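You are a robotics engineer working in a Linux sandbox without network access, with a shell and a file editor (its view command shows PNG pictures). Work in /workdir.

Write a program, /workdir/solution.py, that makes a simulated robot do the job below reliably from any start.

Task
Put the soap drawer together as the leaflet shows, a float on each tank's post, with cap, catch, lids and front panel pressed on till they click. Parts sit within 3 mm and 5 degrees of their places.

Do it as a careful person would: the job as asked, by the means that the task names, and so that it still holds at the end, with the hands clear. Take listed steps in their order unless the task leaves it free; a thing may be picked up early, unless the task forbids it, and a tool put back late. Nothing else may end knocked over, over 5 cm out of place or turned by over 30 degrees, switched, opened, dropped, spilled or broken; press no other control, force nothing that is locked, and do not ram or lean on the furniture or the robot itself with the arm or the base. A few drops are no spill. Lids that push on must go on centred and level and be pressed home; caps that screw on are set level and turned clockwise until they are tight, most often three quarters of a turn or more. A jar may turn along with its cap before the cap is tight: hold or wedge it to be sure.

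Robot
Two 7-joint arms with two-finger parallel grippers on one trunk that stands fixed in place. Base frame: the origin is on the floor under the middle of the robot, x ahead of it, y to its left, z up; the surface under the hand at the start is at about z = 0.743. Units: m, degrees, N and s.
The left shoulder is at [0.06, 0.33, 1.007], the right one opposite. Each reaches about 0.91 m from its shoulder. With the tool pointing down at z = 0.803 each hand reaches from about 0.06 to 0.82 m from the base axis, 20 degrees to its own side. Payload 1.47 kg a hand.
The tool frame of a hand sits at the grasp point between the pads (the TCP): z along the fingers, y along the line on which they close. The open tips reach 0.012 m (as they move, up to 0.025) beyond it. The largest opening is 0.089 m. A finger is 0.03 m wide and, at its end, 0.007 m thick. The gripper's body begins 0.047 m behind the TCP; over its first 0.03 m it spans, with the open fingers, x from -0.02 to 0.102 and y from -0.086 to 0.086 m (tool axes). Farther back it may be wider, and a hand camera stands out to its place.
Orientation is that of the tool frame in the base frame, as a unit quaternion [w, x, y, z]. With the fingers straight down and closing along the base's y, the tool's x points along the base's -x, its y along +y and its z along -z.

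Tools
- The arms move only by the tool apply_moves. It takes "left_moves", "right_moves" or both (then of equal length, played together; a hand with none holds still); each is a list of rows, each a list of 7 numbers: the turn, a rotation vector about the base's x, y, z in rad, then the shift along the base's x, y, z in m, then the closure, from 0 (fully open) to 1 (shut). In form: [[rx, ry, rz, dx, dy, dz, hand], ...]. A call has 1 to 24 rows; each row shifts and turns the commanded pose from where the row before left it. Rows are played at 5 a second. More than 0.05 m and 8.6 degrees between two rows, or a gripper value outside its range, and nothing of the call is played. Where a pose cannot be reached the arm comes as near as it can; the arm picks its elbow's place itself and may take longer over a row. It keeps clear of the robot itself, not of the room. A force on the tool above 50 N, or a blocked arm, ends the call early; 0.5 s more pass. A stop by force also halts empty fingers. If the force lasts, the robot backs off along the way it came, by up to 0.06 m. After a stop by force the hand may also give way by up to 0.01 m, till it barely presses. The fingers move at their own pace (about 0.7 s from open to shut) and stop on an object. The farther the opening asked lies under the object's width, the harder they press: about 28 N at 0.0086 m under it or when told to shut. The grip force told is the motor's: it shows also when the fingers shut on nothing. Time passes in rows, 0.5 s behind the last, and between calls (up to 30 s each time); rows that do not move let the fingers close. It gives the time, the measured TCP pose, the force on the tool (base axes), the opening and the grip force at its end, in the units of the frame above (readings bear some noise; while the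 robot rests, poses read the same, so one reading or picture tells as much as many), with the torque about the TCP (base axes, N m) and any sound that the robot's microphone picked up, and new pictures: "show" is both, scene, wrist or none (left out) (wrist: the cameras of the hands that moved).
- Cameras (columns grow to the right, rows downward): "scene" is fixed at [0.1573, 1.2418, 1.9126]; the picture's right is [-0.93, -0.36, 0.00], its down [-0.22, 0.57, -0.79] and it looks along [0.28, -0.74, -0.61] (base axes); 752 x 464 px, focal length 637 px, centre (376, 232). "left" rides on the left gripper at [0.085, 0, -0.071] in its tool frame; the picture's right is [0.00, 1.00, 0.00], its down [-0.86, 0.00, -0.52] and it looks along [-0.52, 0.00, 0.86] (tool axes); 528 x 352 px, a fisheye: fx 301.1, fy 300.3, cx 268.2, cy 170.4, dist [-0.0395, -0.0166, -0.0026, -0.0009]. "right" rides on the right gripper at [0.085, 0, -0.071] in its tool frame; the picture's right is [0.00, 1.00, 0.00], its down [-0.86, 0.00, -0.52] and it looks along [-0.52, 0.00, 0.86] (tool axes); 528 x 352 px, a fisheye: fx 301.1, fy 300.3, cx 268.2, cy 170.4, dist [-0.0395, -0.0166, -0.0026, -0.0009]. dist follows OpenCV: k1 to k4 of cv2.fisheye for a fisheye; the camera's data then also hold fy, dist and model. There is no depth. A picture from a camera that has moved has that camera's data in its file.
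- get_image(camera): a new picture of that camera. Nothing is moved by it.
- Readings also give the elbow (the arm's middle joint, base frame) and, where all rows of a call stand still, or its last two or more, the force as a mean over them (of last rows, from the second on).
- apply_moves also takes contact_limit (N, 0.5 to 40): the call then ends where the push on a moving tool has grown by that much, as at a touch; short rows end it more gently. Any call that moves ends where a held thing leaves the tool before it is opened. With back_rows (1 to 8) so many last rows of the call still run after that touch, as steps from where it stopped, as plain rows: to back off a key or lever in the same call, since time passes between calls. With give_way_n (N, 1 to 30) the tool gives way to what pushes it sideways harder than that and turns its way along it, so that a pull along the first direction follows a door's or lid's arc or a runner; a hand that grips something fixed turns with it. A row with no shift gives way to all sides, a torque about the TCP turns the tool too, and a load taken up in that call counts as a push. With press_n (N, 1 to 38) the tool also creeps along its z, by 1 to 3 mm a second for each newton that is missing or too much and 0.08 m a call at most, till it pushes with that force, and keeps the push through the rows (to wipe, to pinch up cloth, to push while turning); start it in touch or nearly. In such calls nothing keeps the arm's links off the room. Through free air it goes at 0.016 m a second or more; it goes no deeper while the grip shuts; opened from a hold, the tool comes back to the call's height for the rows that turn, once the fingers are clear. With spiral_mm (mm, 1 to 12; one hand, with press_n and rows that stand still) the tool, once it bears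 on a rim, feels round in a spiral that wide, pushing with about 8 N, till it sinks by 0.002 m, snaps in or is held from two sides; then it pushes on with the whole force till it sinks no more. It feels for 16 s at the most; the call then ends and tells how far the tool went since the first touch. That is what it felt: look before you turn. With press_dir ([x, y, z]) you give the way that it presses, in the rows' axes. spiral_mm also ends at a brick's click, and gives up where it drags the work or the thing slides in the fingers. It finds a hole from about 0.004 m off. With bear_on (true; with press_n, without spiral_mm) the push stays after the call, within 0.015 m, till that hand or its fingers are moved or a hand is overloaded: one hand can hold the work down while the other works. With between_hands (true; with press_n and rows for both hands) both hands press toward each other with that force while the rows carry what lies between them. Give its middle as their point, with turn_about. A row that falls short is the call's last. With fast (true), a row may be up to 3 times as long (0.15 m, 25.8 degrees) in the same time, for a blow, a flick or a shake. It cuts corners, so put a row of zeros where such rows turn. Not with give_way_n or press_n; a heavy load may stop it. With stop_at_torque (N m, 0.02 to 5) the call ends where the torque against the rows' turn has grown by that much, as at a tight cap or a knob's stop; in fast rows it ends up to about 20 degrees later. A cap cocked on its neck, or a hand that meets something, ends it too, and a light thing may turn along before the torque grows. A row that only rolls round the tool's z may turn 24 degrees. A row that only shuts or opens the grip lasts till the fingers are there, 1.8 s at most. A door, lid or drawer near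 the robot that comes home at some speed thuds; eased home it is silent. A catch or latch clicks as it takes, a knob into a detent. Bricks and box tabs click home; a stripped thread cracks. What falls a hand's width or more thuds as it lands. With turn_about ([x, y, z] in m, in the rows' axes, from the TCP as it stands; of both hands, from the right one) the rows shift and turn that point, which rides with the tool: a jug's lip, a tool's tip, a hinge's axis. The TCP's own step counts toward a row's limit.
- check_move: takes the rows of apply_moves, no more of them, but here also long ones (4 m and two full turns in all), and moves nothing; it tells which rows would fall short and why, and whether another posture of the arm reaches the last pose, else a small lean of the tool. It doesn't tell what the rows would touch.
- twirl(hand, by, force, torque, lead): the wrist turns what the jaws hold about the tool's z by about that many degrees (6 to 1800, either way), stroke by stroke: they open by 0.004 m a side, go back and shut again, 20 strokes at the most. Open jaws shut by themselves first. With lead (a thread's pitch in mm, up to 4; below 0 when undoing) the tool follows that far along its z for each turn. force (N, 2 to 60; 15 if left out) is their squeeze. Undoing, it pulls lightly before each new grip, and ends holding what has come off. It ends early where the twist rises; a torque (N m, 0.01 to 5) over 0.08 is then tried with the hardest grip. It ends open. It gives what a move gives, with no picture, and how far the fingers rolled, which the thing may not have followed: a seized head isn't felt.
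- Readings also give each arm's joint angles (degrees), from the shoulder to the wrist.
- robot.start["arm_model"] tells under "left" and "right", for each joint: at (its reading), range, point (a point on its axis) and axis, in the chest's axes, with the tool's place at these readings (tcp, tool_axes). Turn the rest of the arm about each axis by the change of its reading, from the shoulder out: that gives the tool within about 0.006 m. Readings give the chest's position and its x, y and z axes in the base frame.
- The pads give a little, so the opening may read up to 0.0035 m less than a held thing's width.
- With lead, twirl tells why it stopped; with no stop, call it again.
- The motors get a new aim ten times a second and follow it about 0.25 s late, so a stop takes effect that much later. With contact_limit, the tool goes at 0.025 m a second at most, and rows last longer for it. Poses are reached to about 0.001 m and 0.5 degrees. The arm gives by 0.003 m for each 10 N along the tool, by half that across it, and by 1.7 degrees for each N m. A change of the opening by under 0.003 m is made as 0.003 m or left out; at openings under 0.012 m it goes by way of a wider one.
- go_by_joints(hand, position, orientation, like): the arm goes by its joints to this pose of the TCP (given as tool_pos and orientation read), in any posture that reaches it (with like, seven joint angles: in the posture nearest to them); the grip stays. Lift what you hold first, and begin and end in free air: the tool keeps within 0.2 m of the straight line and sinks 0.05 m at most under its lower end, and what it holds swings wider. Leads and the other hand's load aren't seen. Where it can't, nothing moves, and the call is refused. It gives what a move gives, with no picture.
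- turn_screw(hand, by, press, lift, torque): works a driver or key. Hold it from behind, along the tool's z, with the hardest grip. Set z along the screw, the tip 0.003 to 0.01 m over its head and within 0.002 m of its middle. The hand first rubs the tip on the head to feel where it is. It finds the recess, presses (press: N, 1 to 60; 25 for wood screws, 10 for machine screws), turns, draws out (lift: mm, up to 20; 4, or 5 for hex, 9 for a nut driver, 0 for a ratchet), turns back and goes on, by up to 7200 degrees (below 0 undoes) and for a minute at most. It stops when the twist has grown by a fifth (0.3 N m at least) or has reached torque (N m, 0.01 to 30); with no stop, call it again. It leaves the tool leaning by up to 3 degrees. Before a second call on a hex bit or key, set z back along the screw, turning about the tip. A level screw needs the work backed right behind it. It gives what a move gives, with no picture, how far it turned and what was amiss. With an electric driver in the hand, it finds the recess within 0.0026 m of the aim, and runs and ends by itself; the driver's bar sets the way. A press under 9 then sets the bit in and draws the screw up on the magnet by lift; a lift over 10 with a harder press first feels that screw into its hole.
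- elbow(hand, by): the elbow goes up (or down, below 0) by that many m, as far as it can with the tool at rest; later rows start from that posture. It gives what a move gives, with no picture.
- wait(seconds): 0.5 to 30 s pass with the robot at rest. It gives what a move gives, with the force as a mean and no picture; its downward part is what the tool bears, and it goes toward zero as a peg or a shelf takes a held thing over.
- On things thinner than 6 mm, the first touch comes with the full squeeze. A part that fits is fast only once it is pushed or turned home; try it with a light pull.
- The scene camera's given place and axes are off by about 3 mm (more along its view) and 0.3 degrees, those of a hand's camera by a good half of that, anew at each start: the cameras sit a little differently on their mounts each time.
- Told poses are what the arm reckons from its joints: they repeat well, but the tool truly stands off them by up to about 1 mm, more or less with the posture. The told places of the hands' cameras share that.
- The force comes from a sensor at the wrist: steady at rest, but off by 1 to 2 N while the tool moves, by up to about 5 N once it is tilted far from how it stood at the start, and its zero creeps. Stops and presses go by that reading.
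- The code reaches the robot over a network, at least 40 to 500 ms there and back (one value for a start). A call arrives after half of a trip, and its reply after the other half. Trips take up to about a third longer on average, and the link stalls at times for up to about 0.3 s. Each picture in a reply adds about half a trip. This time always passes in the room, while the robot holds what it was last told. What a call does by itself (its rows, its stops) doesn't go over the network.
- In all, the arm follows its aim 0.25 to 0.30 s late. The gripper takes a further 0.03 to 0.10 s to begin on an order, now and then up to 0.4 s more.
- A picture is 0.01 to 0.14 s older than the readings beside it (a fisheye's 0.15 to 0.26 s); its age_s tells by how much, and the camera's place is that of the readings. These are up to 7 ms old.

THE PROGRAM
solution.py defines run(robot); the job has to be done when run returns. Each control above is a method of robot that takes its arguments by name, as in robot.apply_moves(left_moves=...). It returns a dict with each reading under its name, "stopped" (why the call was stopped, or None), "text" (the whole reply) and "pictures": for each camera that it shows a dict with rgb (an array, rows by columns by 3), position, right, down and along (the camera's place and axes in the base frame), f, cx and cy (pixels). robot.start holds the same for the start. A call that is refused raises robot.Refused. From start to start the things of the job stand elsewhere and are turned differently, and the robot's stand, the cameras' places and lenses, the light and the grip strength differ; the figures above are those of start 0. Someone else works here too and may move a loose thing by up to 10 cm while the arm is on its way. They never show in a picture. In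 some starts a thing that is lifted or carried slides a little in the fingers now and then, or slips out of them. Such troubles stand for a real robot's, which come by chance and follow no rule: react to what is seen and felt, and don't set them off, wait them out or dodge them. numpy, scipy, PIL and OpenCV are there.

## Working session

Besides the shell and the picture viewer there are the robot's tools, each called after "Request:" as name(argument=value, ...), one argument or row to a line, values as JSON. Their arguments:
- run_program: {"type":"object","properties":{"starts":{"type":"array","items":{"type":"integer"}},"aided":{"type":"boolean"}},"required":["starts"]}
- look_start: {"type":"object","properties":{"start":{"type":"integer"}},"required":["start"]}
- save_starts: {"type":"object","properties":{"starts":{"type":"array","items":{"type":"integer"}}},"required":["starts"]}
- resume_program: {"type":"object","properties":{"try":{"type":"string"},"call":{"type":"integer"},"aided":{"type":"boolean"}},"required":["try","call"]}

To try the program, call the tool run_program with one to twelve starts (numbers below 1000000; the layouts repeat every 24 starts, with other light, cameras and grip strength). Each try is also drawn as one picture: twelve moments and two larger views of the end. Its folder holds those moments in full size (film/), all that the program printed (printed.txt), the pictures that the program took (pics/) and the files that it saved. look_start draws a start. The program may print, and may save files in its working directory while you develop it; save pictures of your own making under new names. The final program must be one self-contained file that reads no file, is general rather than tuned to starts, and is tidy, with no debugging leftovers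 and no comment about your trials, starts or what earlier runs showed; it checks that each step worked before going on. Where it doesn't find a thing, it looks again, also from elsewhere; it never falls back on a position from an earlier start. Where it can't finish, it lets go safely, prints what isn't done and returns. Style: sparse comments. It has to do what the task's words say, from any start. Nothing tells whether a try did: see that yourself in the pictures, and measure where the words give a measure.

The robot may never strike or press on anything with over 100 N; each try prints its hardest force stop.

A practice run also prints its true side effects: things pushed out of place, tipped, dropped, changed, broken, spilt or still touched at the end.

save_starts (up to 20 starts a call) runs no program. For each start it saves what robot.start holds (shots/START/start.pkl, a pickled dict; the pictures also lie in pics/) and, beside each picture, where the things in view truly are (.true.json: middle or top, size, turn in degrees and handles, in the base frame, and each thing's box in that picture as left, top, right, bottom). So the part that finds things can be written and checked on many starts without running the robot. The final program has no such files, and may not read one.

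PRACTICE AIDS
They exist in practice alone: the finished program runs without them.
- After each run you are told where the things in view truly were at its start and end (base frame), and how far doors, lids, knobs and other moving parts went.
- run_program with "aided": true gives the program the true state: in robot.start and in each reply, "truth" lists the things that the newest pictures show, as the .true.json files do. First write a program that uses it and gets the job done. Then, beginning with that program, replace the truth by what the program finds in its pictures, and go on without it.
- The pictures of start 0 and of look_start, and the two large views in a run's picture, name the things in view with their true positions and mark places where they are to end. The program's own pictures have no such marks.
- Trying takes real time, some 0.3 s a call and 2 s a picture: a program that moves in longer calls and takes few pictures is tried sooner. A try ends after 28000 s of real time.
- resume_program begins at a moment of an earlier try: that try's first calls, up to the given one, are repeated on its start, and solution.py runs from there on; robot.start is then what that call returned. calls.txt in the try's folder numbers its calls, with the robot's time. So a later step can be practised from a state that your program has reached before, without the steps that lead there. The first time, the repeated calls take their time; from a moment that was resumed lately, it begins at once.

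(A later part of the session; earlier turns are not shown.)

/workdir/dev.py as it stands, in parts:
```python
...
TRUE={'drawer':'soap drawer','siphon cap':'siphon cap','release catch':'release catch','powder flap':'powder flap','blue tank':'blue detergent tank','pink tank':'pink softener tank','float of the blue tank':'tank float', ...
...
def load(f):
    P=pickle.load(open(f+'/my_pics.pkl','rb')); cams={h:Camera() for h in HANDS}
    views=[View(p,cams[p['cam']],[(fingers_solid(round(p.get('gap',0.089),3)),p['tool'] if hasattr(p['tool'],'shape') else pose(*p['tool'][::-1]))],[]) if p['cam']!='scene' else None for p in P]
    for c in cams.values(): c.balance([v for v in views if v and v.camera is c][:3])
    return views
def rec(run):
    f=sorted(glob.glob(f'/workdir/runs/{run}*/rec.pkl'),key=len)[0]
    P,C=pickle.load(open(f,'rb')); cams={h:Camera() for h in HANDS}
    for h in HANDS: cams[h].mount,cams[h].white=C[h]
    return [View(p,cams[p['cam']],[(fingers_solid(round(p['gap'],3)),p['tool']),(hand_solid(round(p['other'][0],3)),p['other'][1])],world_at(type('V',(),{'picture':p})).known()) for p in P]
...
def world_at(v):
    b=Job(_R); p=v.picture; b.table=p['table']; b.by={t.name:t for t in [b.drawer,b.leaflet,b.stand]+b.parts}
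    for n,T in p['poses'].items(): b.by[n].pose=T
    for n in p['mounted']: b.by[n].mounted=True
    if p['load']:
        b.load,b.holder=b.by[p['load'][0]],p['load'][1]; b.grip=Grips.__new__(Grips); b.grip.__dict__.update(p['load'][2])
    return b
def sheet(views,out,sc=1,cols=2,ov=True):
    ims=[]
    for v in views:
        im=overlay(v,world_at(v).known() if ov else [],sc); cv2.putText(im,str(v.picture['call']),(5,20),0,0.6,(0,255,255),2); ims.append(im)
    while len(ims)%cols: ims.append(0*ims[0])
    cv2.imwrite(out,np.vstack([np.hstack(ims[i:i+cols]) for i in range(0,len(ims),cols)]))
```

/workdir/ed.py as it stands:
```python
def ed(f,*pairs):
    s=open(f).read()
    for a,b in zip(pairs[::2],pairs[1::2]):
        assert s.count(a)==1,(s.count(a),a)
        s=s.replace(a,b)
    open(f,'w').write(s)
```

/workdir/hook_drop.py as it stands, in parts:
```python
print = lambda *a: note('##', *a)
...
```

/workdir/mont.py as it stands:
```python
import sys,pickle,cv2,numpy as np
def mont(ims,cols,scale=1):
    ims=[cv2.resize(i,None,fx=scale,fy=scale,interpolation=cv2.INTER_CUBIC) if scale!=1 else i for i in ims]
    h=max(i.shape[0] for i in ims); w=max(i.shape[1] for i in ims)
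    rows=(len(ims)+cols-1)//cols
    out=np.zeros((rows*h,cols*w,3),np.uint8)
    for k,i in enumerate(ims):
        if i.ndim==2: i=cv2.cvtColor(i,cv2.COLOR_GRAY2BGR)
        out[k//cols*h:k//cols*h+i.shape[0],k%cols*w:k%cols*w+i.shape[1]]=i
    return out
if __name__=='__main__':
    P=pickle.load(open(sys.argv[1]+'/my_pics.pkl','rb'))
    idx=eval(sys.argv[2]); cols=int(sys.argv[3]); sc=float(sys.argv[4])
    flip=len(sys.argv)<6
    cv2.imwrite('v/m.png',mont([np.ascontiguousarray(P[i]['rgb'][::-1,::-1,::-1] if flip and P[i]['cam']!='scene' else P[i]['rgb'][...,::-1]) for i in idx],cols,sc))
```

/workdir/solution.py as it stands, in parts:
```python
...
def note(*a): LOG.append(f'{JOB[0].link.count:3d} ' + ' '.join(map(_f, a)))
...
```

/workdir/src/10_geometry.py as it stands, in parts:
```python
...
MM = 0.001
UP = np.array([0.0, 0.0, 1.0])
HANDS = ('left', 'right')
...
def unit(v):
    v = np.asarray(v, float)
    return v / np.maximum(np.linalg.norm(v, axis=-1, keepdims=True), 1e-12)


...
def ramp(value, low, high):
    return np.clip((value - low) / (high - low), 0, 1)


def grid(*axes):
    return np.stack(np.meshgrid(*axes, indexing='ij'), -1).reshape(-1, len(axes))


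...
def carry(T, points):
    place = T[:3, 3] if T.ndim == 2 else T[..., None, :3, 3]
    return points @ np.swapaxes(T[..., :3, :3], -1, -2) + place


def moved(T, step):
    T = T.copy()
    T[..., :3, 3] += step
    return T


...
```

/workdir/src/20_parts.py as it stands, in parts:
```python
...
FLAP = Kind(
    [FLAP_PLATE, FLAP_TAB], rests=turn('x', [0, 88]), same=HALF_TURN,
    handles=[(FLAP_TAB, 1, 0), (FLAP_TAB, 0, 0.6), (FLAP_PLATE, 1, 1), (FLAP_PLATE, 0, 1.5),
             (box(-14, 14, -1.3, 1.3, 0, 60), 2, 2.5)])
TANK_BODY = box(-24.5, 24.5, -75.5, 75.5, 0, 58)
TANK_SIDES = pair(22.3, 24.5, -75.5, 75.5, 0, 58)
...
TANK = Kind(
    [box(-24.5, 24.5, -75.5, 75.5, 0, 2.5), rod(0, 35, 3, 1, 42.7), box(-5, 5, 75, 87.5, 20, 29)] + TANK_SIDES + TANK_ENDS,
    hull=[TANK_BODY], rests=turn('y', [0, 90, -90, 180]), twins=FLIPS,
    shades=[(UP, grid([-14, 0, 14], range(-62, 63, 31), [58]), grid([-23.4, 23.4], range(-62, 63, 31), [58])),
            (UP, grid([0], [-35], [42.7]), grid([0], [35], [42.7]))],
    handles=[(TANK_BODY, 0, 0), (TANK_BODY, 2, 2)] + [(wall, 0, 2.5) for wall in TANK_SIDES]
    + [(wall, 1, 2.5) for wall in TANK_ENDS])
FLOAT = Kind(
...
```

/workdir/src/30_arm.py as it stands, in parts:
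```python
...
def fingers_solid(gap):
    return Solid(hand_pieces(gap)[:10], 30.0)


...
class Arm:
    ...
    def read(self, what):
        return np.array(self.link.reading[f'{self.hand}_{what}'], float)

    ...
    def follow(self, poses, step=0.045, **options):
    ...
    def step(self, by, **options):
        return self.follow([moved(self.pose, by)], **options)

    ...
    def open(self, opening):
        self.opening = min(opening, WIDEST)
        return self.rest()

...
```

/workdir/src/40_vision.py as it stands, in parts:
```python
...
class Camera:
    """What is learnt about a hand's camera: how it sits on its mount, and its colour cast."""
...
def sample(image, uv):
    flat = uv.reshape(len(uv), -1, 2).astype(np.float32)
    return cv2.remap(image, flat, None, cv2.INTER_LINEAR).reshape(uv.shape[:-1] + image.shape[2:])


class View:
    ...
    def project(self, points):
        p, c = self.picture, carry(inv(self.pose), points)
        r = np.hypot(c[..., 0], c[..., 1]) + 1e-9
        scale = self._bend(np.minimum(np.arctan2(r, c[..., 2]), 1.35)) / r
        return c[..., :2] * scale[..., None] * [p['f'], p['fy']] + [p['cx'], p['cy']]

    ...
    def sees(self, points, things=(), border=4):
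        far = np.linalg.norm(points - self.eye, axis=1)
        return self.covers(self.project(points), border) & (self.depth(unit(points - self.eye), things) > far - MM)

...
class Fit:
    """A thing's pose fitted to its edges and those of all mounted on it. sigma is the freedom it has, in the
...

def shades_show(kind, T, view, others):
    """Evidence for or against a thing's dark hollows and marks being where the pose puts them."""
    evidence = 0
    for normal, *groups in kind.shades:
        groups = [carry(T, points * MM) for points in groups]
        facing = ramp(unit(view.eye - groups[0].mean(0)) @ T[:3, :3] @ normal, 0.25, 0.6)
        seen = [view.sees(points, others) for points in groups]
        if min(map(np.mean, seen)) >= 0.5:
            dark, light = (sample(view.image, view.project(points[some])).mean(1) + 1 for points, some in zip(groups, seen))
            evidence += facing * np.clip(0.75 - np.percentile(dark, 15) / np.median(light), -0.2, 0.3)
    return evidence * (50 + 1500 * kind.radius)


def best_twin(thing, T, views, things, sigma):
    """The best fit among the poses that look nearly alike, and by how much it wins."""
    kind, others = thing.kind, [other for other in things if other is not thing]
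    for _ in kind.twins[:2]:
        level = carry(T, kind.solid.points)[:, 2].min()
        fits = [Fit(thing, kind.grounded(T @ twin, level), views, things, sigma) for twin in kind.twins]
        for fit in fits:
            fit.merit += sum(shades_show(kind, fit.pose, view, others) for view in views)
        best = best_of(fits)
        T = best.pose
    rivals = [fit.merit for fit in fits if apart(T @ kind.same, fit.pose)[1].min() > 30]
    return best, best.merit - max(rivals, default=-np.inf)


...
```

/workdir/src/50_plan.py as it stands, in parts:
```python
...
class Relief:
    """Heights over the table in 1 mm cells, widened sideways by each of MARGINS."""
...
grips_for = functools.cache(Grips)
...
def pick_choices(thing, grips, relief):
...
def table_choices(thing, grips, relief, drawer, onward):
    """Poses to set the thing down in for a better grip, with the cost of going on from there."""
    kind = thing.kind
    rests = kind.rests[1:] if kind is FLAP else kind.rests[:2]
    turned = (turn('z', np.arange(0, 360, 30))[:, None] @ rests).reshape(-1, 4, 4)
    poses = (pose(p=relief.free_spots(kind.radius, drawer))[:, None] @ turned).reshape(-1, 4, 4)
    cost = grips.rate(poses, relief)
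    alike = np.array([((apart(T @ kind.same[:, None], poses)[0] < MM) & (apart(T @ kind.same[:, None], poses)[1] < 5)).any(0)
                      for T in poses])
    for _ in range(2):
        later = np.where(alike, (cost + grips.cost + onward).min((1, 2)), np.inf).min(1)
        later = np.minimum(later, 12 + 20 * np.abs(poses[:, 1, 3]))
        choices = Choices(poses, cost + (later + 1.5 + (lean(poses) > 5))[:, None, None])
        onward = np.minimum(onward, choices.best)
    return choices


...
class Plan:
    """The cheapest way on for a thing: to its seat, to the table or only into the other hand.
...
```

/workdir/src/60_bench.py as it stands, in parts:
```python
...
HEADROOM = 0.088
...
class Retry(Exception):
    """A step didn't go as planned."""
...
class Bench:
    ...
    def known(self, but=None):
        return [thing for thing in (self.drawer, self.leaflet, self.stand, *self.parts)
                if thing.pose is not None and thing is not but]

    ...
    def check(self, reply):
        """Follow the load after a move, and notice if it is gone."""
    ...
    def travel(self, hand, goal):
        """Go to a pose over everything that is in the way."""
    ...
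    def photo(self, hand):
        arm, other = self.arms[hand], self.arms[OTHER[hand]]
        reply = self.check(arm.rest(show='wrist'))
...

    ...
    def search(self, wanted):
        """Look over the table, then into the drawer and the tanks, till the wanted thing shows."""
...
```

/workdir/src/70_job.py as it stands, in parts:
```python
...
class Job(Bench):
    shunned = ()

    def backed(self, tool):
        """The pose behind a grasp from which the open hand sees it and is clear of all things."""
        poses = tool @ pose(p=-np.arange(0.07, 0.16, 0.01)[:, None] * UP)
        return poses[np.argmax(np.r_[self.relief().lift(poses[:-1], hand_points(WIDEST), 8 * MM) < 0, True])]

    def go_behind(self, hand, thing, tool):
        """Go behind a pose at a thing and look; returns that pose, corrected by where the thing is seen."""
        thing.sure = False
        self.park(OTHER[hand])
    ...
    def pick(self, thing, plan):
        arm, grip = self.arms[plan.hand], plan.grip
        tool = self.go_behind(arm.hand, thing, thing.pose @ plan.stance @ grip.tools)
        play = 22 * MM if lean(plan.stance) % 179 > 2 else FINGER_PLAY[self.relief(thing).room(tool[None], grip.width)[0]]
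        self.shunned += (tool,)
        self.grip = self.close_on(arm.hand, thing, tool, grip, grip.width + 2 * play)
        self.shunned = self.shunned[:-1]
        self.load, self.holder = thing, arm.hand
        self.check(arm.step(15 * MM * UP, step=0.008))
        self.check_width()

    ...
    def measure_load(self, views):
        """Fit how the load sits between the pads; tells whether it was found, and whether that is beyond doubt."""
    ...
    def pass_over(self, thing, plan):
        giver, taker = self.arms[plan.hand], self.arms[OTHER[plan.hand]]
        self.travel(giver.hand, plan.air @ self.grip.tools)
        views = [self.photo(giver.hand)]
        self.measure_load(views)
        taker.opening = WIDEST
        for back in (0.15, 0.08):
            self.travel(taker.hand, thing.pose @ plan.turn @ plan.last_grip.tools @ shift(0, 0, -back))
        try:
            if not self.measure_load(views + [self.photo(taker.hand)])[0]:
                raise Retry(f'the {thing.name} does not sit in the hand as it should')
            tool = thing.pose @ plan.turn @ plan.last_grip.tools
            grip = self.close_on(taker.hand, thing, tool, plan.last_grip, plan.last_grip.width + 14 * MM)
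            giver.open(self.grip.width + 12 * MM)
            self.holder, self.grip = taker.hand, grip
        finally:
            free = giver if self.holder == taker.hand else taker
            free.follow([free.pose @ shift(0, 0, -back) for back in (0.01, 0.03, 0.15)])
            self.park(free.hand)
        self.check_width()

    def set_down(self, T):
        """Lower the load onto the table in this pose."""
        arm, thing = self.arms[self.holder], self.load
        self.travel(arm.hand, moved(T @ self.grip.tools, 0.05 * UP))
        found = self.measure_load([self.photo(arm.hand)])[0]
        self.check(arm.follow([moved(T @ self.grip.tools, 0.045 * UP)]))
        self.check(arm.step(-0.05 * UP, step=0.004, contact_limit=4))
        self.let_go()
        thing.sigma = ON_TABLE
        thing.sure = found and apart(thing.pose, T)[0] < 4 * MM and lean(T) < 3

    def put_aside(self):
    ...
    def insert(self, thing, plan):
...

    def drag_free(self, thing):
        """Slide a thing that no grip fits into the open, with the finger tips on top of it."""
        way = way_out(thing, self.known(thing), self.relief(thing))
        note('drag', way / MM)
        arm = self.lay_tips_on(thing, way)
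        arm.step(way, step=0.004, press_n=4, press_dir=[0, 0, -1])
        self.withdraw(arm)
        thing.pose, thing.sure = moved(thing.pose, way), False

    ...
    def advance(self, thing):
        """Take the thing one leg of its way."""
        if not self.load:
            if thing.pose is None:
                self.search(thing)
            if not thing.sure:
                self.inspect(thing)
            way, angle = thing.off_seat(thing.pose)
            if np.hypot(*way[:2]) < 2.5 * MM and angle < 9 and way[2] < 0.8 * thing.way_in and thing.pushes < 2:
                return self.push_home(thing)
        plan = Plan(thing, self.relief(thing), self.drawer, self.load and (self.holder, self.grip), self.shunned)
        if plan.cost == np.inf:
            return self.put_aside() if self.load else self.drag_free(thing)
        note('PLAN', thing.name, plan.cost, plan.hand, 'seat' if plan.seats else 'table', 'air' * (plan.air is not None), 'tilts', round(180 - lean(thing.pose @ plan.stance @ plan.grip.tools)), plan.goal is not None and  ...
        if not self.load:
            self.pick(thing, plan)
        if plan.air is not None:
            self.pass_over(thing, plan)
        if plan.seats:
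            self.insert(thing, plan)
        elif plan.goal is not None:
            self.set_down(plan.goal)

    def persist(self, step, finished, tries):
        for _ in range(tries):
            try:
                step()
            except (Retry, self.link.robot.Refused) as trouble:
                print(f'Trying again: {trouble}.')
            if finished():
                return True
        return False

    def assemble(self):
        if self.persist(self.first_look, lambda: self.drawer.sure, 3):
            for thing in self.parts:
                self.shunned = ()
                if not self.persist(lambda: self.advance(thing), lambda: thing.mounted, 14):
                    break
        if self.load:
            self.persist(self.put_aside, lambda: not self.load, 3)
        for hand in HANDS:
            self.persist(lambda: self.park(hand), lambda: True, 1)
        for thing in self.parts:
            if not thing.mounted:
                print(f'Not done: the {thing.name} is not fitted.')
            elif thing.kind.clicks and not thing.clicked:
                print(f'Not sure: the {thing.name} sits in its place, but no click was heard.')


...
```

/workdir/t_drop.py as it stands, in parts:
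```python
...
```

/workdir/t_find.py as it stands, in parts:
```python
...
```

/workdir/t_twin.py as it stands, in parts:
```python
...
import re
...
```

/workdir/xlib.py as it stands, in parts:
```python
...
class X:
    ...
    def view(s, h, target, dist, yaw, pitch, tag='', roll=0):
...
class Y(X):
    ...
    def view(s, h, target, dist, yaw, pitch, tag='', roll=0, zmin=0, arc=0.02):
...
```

View /workdir/v/a.png

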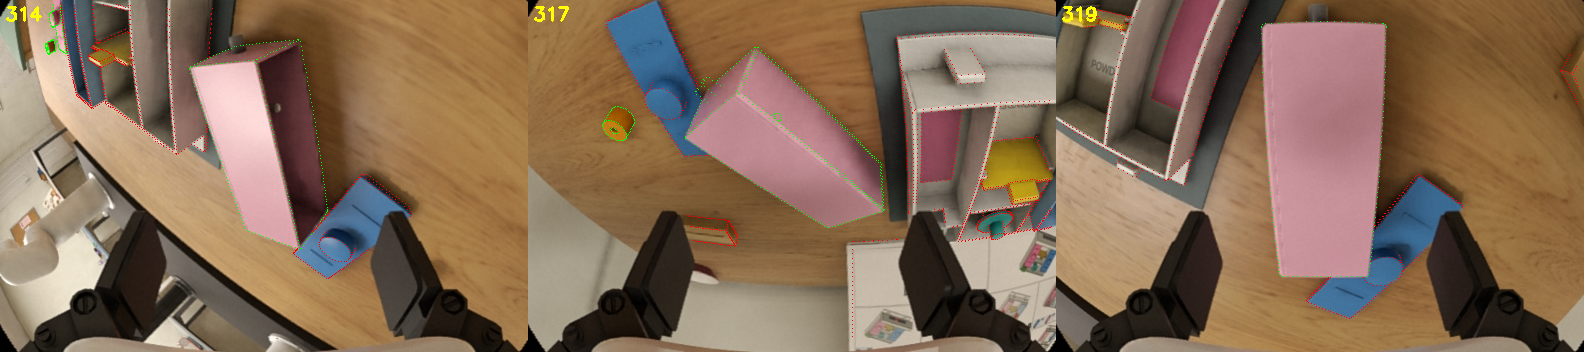

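```bash
cd /workdir && cat > t_lie.py <<'E'
from dev import *
WRONG={('012_start27','pink'),('012_start28','pink'),('013_start41','pink')}
R=[];ims=[]
for d in sorted(glob.glob('runs/01[23]_start*')):
    P,C=pickle.load(open(d+'/rec.pkl','rb')); cams={h:Camera() for h in HANDS}
    for h in HANDS: cams[h].mount,cams[h].white=C[h]
    for col in('blue','pink'):
        name=col+' tank'; tr=lambda p:next((u for u in p['truth'] if u['name']==TRUE[name]),None)
        L=[p for p in P if tr(p) and tr(p)['tilt']==90 and tr(p)['centre'][2]<p['table']+0.03]
        if not L or name not in L[-1]['poses']: continue
        T=L[-1]['poses'][name]
        if np.linalg.norm(carry(T,TANK.solid.centre)-tr(L[-1])['centre'])>0.02: continue
        if (d[5:],col) in WRONG: T=min((T@tw for tw in TANK.twins[2:]),key=lambda T:np.linalg.norm(carry(T,TANK.solid.centre)-tr(L[-1])['centre']))
        for p in L:
            if np.linalg.norm(np.subtract(tr(p)['centre'],tr(L[-1])['centre']))<0.002: R.append((d[5:],name,T,p,cams))
pickle.dump([(a,b,c,d,{h:(e[h].mount,e[h].white) for h in e}) for a,b,c,d,e in R],open('/tmp/R.pkl','wb'))
rows={0:[],2:[]}
for run,name,T0,p,cams in R:
    v=View(p,cams[p['cam']],[(fingers_solid(round(p['gap'],3)),p['tool'])],[]); b=world_at(v); t=b.by[name]
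    for k in rows:
        T=T0@TANK.twins[k]; f=unit(v.eye-carry(T,np.array([0,0,.058])))@T[:3,2]
        pts=carry(T,grid([-16,-8,0,8,16],range(-66,67,11),[58])*MM); s=v.sees(pts,b.known(t))
        if f<0.25 or s.mean()<0.5: continue
        tone=sample(v.image,v.project(pts[s]))[:,1]+1
        top=carry(T,grid([24.5*np.sign(T[2,0])],range(-60,61,20),[15,43])*MM); top=np.median(sample(v.image,v.project(top))[:,1])
        lo,md,hi=np.percentile(tone,[10,50,90]); rows[k].append(f'{run[-2:]}{name[0]}:{lo/hi:.2f}/{lo/top:.2f}/{md/top:.2f}')
for k in rows: print('open' if k==0 else 'closed',' '.join(rows[k]))
E
python3 t_lie.py
```

```text
open 27p:0.61/0.28/0.39 27p:0.44/0.14/0.23 28b:0.67/0.52/0.68 41p:0.57/0.25/0.39 41p:0.47/0.19/0.31 41p:0.41/0.13/0.21
closed 27p:0.58/0.54/0.74 28b:0.65/0.36/0.48 28b:0.77/0.49/0.57 28b:0.77/0.45/0.53 28p:0.72/0.62/0.74 28p:0.85/0.68/0.73 41p:0.52/0.50/0.85 41p:0.40/0.46/0.89 41p:0.50/0.53/0.90
```

```bash
cd /workdir && python3 - <<'E'
from ed import ed
s=open('src/40_vision.py').read()
a=s.index('def shades_show'); b=s.index('def best_twin')
s=s[:a]+'''def shades_show(thing, T, view, things):
    """Evidence for or against a thing's dark hollows and marks being where the pose puts them."""
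    evidence, there = 0, copy.copy(thing)
    there.pose = T
    things = [other for other in things if other is not thing] + [there]
    for normal, *groups in thing.kind.shades:
        groups = [carry(T, points * MM) for points in groups]
        facing = ramp(unit(view.eye - groups[0].mean(0)) @ T[:3, :3] @ normal, 0.2, 0.45)
        seen = [view.sees(points, things) for points in groups]
        if seen[0].mean() >= 0.5 and seen[1].mean() >= 0.2:
            dark, light = (np.median(sample(view.image, view.project(points[some]))[:, 1]) + 1
                           for points, some in zip(groups, seen))
            evidence += facing * max(0.72 - dark / light, -0.25)
    return evidence * (50 + 1000 * thing.kind.radius)


'''+s[b:]
open('src/40_vision.py','w').write(s)
ed('src/40_vision.py',"    kind, others = thing.kind, [other for other in things if other is not thing]\n    for _ in kind","    kind = thing.kind\n    for _ in kind",
"shades_show(kind, fit.pose, view, others)","shades_show(thing, fit.pose, view, things)")
ed('src/20_parts.py',
'''    shades=[(UP, grid([-14, 0, 14], range(-62, 63, 31), [58]), grid([-23.4, 23.4], range(-62, 63, 31), [58])),
''','''    shades=[(UP, grid([-14, 0, 14], range(-62, 63, 31), [58]),
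             np.r_[grid([-23.4, 23.4], range(-62, 63, 31), [58]), grid([-24.5, 24.5], range(-66, 67, 12), [50])]),
''',
'''    handles=[(TANK_BODY, 0, 0), (TANK_BODY, 2, 2)] + [(wall, 0, 2.5) for wall in TANK_SIDES]
''','''    handles=[(TANK_BODY, 0, 0)] + [(wall, axis, 2.5) for wall in TANK_SIDES for axis in (0, 2)]
''')
ed('src/70_job.py',
'''        self.travel(arm.hand, moved(T @ self.grip.tools, 0.05 * UP))
        found = self.measure_load([self.photo(arm.hand)])[0]
        self.check(arm.follow([moved(T @ self.grip.tools, 0.045 * UP)]))
        self.check(arm.step(-0.05 * UP, step=0.004, contact_limit=4))
''','''        self.travel(arm.hand, moved(T @ self.grip.tools, HEADROOM * UP))
        found = self.measure_load([self.photo(arm.hand)])[0]
        self.check(arm.follow([moved(T @ self.grip.tools, HEADROOM * UP)]))
        self.check(arm.step(-(HEADROOM + 5 * MM) * UP, step=0.004, contact_limit=4))
''',
'''        try:
            if not self.measure_load(views + [self.photo(taker.hand)])[0]:
                raise Retry(f'the {thing.name} does not sit in the hand as it should')
            tool''','''        try:
            self.crooked = not self.measure_load(views + [self.photo(taker.hand)])[0]
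            if self.crooked:
                raise Retry(f'the {thing.name} does not sit in the hand as it should')
            tool''',
'''    shunned = ()

''','''    shunned, crooked = (), False

''',
'''        self.load, self.holder = thing, arm.hand
''','''        self.load, self.holder, self.crooked = thing, arm.hand, False
''',
'''    def drag_free(self''','''    def make_room(self, thing):
        """Move aside a loose part that keeps the fingers from the thing; tells whether there was one."""
        for part in self.parts:
            if part is thing or part.pose is None or part.mounted and part.kind is not FLAP:
                continue
            relief = Relief([other for other in self.known(thing) if other is not part], self.table)
            if (np.linalg.norm(part.centre - thing.centre) < 0.2
                    and np.isfinite(pick_choices(thing, grips_for(thing.kind), relief).best).any()):
                plan = Plan(part, self.relief(part), self.drawer, shunned=self.shunned)
                if plan.cost < np.inf:
                    part.mounted = False
                    self.pick(part, plan)
                    self.put_aside()
                    return True
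        return False

    def drag_free(self''',
'''        if not self.load:
            if thing.pose is None:
                self.search(thing)''','''        if self.load and (self.crooked or self.load is not thing):
            self.put_aside()
        if not self.load:
            if thing.pose is None:
                self.search(thing)''',
'return self.put_aside() if self.load else self.drag_free(thing)','return self.put_aside() if self.load else self.make_room(thing) or self.drag_free(thing)',
'''            for thing in self.parts:
                self.shunned = ()
''','''            while thing := next((part for part in self.parts if not part.mounted), None):
                self.shunned = ()
''')
E
cat > t_lie2.py <<'E'
from dev import *
import collections
G=collections.defaultdict(list)
for run,name,T,p,C in pickle.load(open('/tmp/R.pkl','rb')):
    c=Camera(); c.mount,c.white=C[p['cam']]
    G[run,name].append((T,View(p,c,[(fingers_solid(round(p['gap'],3)),p['tool'])],[])))
for (run,name),L in G.items():
    T=L[0][0]; V=[v for _,v in L]; b=world_at(V[-1]); t=b.by[name]; print(run,name,[v.picture['call'] for v in V])
    for tw in TANK.twins: print('  ',[f"{Fit(t,T@tw,[v],b.known()).merit:.0f}{shades_show(t,T@tw,v,b.known()):+.0f}" for v in V])
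E
python3 t_lie2.py; (python3 t_twin.py '011_start*' > /tmp/a.txt &  python3 t_twin.py '012_start2[78]' > /tmp/b.txt; python3 t_find.py '01[01]*' | sed 's/BAD [a-z ]*\[[^]]*\] -\?[0-9]\.[0-9] tilt [0-9/]*//g' | cut -c1-140 > /tmp/c.txt; wait); cat /tmp/a.txt /tmp/b.txt | tr '\n' '|'; grep '?\|BAD\|MISS' /tmp/c.txt
```

```text
012_start27 pink tank [369, 371, 373, 377, 381, 384, 387, 391, 394]
   ['4+0', '126+40', '95+0', '94+0', '78+0', '95+106', '76+0', '75+0', '48+0']
   ['4+0', '125+40', '83+0', '92+0', '74+0', '93+29', '63+0', '72+0', '48+0']
   ['25+0', '81+0', '146-4', '136+0', '141+0', '64+0', '113-2', '137+0', '48+0']
   ['25+0', '80+0', '152-4', '138+0', '140+0', '65+0', '120-2', '137+0', '48+0']
012_start28 blue tank [329, 331, 333, 337, 341, 343, 346, 348]
   ['162-14', '115+0', '65+0', '72+0', '166+0', '84+0', '159+0', '72+0']
   ['152-27', '105+0', '59+0', '66+0', '165+0', '81+0', '148+0', '73+0']
   ['100+0', '153+1', '50+0', '96+13', '109+0', '67-4', '97+0', '73+0']
   ['108+0', '155-2', '51+0', '99+13', '101+0', '73-9', '106+0', '66+0']
012_start28 pink tank [398, 400, 402, 406, 408]
   ['0+0', '144+0', '89+0', '91+0', '69+0']
   ['0+0', '137+0', '78+0', '81+0', '73+0']
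   ['0+0', '89+0', '134-36', '139-1', '71+0']
   ['0+0', '94+0', '139-36', '144-1', '64+0']
013_start41 pink tank [299, 301, 303, 307, 309, 311, 314, 317, 319]
   ['0+0', '106+7', '91+0', '65+0', '72+38', '73+0', '108+64', '88+0', '64+0']
   ['0+0', '106+7', '89+0', '55+0', '66+21', '72+0', '100+36', '75+0', '68+0']
   ['0+0', '67+0', '142-18', '72+0', '28+0', '98-30', '59+0', '95-53', '68+0']
   ['0+0', '68+0', '144-18', '75+0', '38+0', '92-46', '55+0', '106-53', '64+0']
start1 r109:16 b159:136 p183:131 f381:0|start12 r93:18 b164:133 b167:5 b170:10 p194:131 f311:0|start13 r73:10 b121:123 p142:132 f283:-0|start15 r98:18 b175:131 p220:134 f338:0|start18 r102:13 b155:138 p181:140 f297:0|start19 r78:12 b132:136 p157:139 f290:0|start21 r74:15 b270:139 p294:139 f413:0|start22 r79:10 b128:133 p149:134 f277:-0|start23 r83:-13 b168:111 p189:41 f339:0|start6 r89:8 b139:140 p164:132 f283:-0|start8 r115:1 b163:139 p191:136 f308:0|start9 r82:12 b152:113 p173:148 f357:-0|start27 r168:15 b353:126 p429:-4 f1861:0|start28 r134:15 b381:136 p439:-0 f1724:-0|010_start0 0.83? 0.96? 0.95 0.97 0.98 0.97 0.97 0.99 0.99 0.99 5
010_start14 0.97 0.94 0.95  0.95 0.97 0.95 0.97 0.99 0.98 0.96? 5
010_start16 0.84? 0.96 0.97 0.92 0.98 0.97 0.95? 0.99 0.99 0.98 5
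010_start23 0.95 0.95? BAD release catch [-0.4  1.  -2. ] -84.9 tilt 0/0 0.96 0.95 0.98 0.98 0.97 0.98 0.98 0.97? 5
011_start13 0.98 0.96 0.95? 0.95 0.99  0.97 0.98 0.98 0.99 0.98 6
011_start21 0.98 0.97 0.97 0.95 0.99 0.97 0.75?  0.99 0.98 0.98 6
011_start23 0.96 0.94? BAD release catch [-0.3  0.8 -1.8] -85.1 tilt 0/0 0.96 0.95 0.99 0.98 0.97 0.98 0.98 0.97? 5
011_start6 0.94  0.97 0.98? 0.96  0.99  0.97 0.97 0.98  0.99 0.99  5
```

```bash
cd /workdir && python3 - <<'E'
from ed import ed
ed('src/40_vision.py',"    return evidence * (50 + 1000 * thing.kind.radius)","    return 100 * evidence",
"fit.merit += sum(shades_show(","fit.merit = fit.merit * 0.02 / kind.radius + sum(shades_show(")
E
cat > /tmp/s.py <<'E'
import sys; sys.path.insert(0,'/workdir')
from dev import *
V=[v for v in rec('012_start28') if v.picture['call'] in (341,343,346)]
sheet(V,'v/a.png',1,3,False)
E
python3 /tmp/s.py; (python3 t_twin.py '011_start*' > /tmp/a.txt &  python3 t_twin.py '012_start2[78]' > /tmp/b.txt; python3 t_find.py '01[01]*' | sed 's/BAD [a-z ]*\[[^]]*\] -\?[0-9]\.[0-9] tilt [0-9/]*//g' | cut -c1-140 > /tmp/c.txt; wait); cat /tmp/a.txt /tmp/b.txt | sed 's/ [rf][0-9]*:[-0-9]*//g' | tr '\n' '|'; grep '?\|BAD\|MISS' /tmp/c.txt
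```

```text
start1 b159:89 p183:88|start12 b164:90 b167:15 b170:-0 p194:90|start13 b121:83 p142:87|start15 b175:90 p220:90|start18 b155:91 p181:93|start19 b132:91 p157:93|start21 b270:93 p294:92|start22 b128:87 p149:86|start23 b168:76 p189:17|start6 b139:92 p164:89|start8 b163:92 p191:91|start9 b152:76 p173:92|start27 b353:87 p429:-1|start28 b381:89 p439:-0|010_start0 0.83? 0.96? 0.95 0.97 0.98 0.97 0.97 0.99 0.99 0.99 5
010_start14 0.97 0.94 0.95  0.95 0.97 0.95 0.97 0.99 0.98 0.96? 5
010_start16 0.84? 0.96 0.97 0.92 0.98 0.97 0.95? 0.99 0.99 0.98 5
010_start21 0.98 0.96 0.96 0.95 0.99 0.97 0.96 0.99 0.98 0.98? 6
010_start23 0.95 0.95? BAD release catch [-0.4  1.  -2. ] -84.9 tilt 0/0 0.96 0.95 0.98 0.98 0.97 0.98 0.98 0.97? 5
011_start13 0.98 0.96 0.95? 0.95 0.99  0.97 0.98 0.98 0.99 0.98 6
011_start21 0.98 0.97 0.97 0.95 0.99 0.97 0.75?  0.99 0.98 0.98 6
011_start23 0.96 0.94? BAD release catch [-0.3  0.8 -1.8] -85.1 tilt 0/0 0.96 0.95 0.99 0.98 0.97 0.98 0.98 0.97? 5
011_start6 0.94  0.97 0.98? 0.96  0.99  0.97 0.97 0.98  0.99 0.99  6
```

View /workdir/v/a.png

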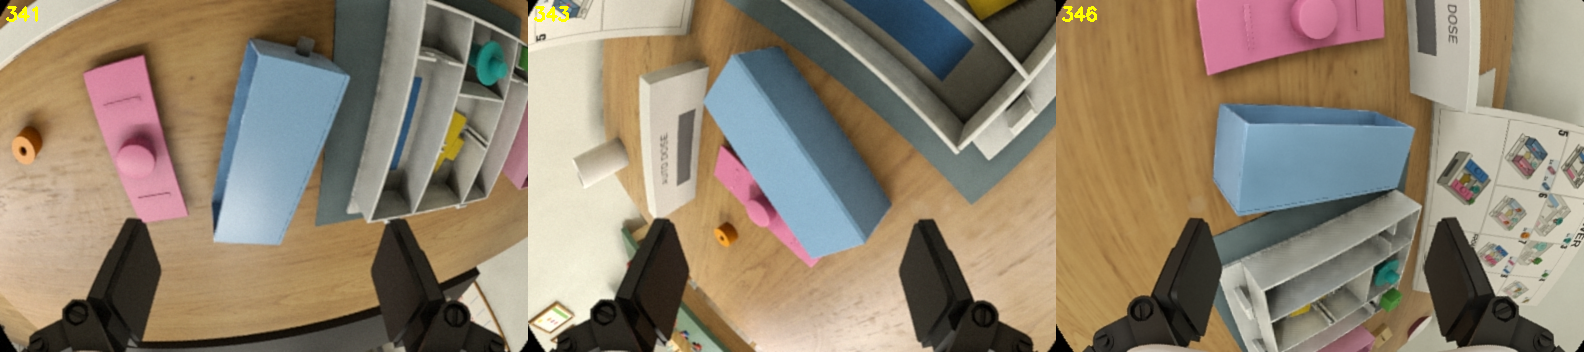

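```bash
cd /workdir && python3 - <<'E'
from ed import ed
ed('src/70_job.py',"except (Retry, self.link.robot.Refused) as trouble:","except Exception as trouble:")
E
cat > final.sh <<'E'
#!/bin/bash
cd /workdir; cat src/[0-9]*.py | grep -v '^ *note(' > solution.py; python3 -c "import solution"; grep -c note solution.py; wc -l solution.py; md5sum solution.py; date
E
chmod +x final.sh; ./final.sh; python3 -m pyflakes solution.py 2>&1 | head; awk 'length>125{print NR": "length}' solution.py | tr '\n' ' '; python3 - <<'E'
import ast,collections,re
s=open('/workdir/solution.py').read(); w=collections.Counter(re.findall(r'[A-Za-z_]\w*',s)); t=ast.parse(s)
for n in ast.walk(t):
    if isinstance(n,(ast.FunctionDef,ast.ClassDef)) and w[n.name]==1: print('unused',n.name)
    if isinstance(n,ast.Name) and isinstance(n.ctx,ast.Store) and w[n.id]==1: print('unused var',n.id)
    if isinstance(n,ast.FunctionDef):
        st={x.id for x in ast.walk(n) if isinstance(x,ast.Name) and isinstance(x.ctx,ast.Store)}|{a.arg for a in n.args.args}; ld={x.id for x in ast.walk(n) if isinstance(x,ast.Name) and isinstance(x.ctx,ast.Load)}
        if st-ld-{'_','self'}: print(n.name,st-ld-{'_','self'})
E
python3 t_plan.py "range(0,24,4)" 2>&1 | cut -c1-200 | tail -7; python3 t_drop.py 'pink tank' 6 1
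```

```text
0
1880 solution.py
f159ef692fe5b39a4147e1728b478724  solution.py
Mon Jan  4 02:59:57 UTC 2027
python3.13: No module named pyflakes
656: 127 948: 127 949: 130 1057: 130 1150: 126 1473: 126 1598: 130 1619: 127 unused run
unused __call__
unused __getitem__
unused __add__
2256 0.0 0.6; 15520 0.0 0.5; 18962 0.0 1.2; 18202 0.0 4.8; 3198 0.0 0.1; 5652 0.0 0.5; 12680 0.0 0.9; 
0 4.9r 30/45 w16 |1.6l 22/22 w24 |0.1r 8/8 w6    |0.3l 0/0 w49   |0.3r 0/0 w49   |1.6l 0/0 w28   |1.6r 0/0 w28   |0.0r 0/0 w32   |1.1l 8/8 w32   |1.7l 16/0 w20   7
4 0.9r 0/0 w16   |3.5l 30/30 w26 |0.3r 15/15 w6  |0.3l 0/0 w49   |0.3r 0/0 w49   |1.0l 0/0 w28   |1.0r 0/0 w28   |0.0r 0/0 w32   |0.6l 8/8 w32   |0.1l 0/0 w20    7
8 4.3r 30/30 w16 |1.0l 15/15 w26 |0.3r 15/15 w6  |0.3l 0/0 w49   |0.3r 0/0 w49   |1.8l 0/0 w28   |2.5r 7/8 w28   |1.3r 15/15 w32 |0.0l 0/0 w32   |0.1l 0/0 w20    6
12 3.1r 22/22 w16 |0.9l 8/8 w26   |1.9r 18/15 w28 |0.3l 0/0 w49   |0.3l 0/0 w49   |1.6l 0/0 w28   |2.2r 7/8 w28   |1.2l 15/15 w32 |0.0l 0/0 w32   |0.1l 0/0 w20    6
16 4.8rH 17/0 w23 |0.4l 0/0 w26   |0.2r 8/8 w6    |0.6l 8/8 w49   |0.4l 8/8 w49   |1.0r 0/0 w28   |1.7l 0/0 w28   |0.0r 0/0 w32   |0.0l 0/0 w32   |0.1l 0/0 w20    7
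20 4.8r 30/45 w16 |0.4l 0/0 w26   |0.0r 3/0 w6    |0.4l 8/8 w49   |0.3l 0/0 w49   |1.0r 0/0 w28   |1.6l 0/0 w28   |0.0r 0/0 w32   |0.0l 0/0 w32   |4.8l 32/22 w20  6
11 [ 0.51 -0.19] 1 6.5lH 8/0 w58/49 6
17 [ 0.49 -0.16] 1 6.4lH 15/0 w58/49 1
16 [0.43 0.05] 0 1.1l 8/8 w49/49 0
17 [ 0.42 -0.06] 1 6.5rH 8/0 w58/49 2
21 [ 0.73 -0.01] 2 6.8lH 30/22 w58/49 3
4 [ 0.59 -0.22] 1 6.7r 38/52 w2/2 1
```

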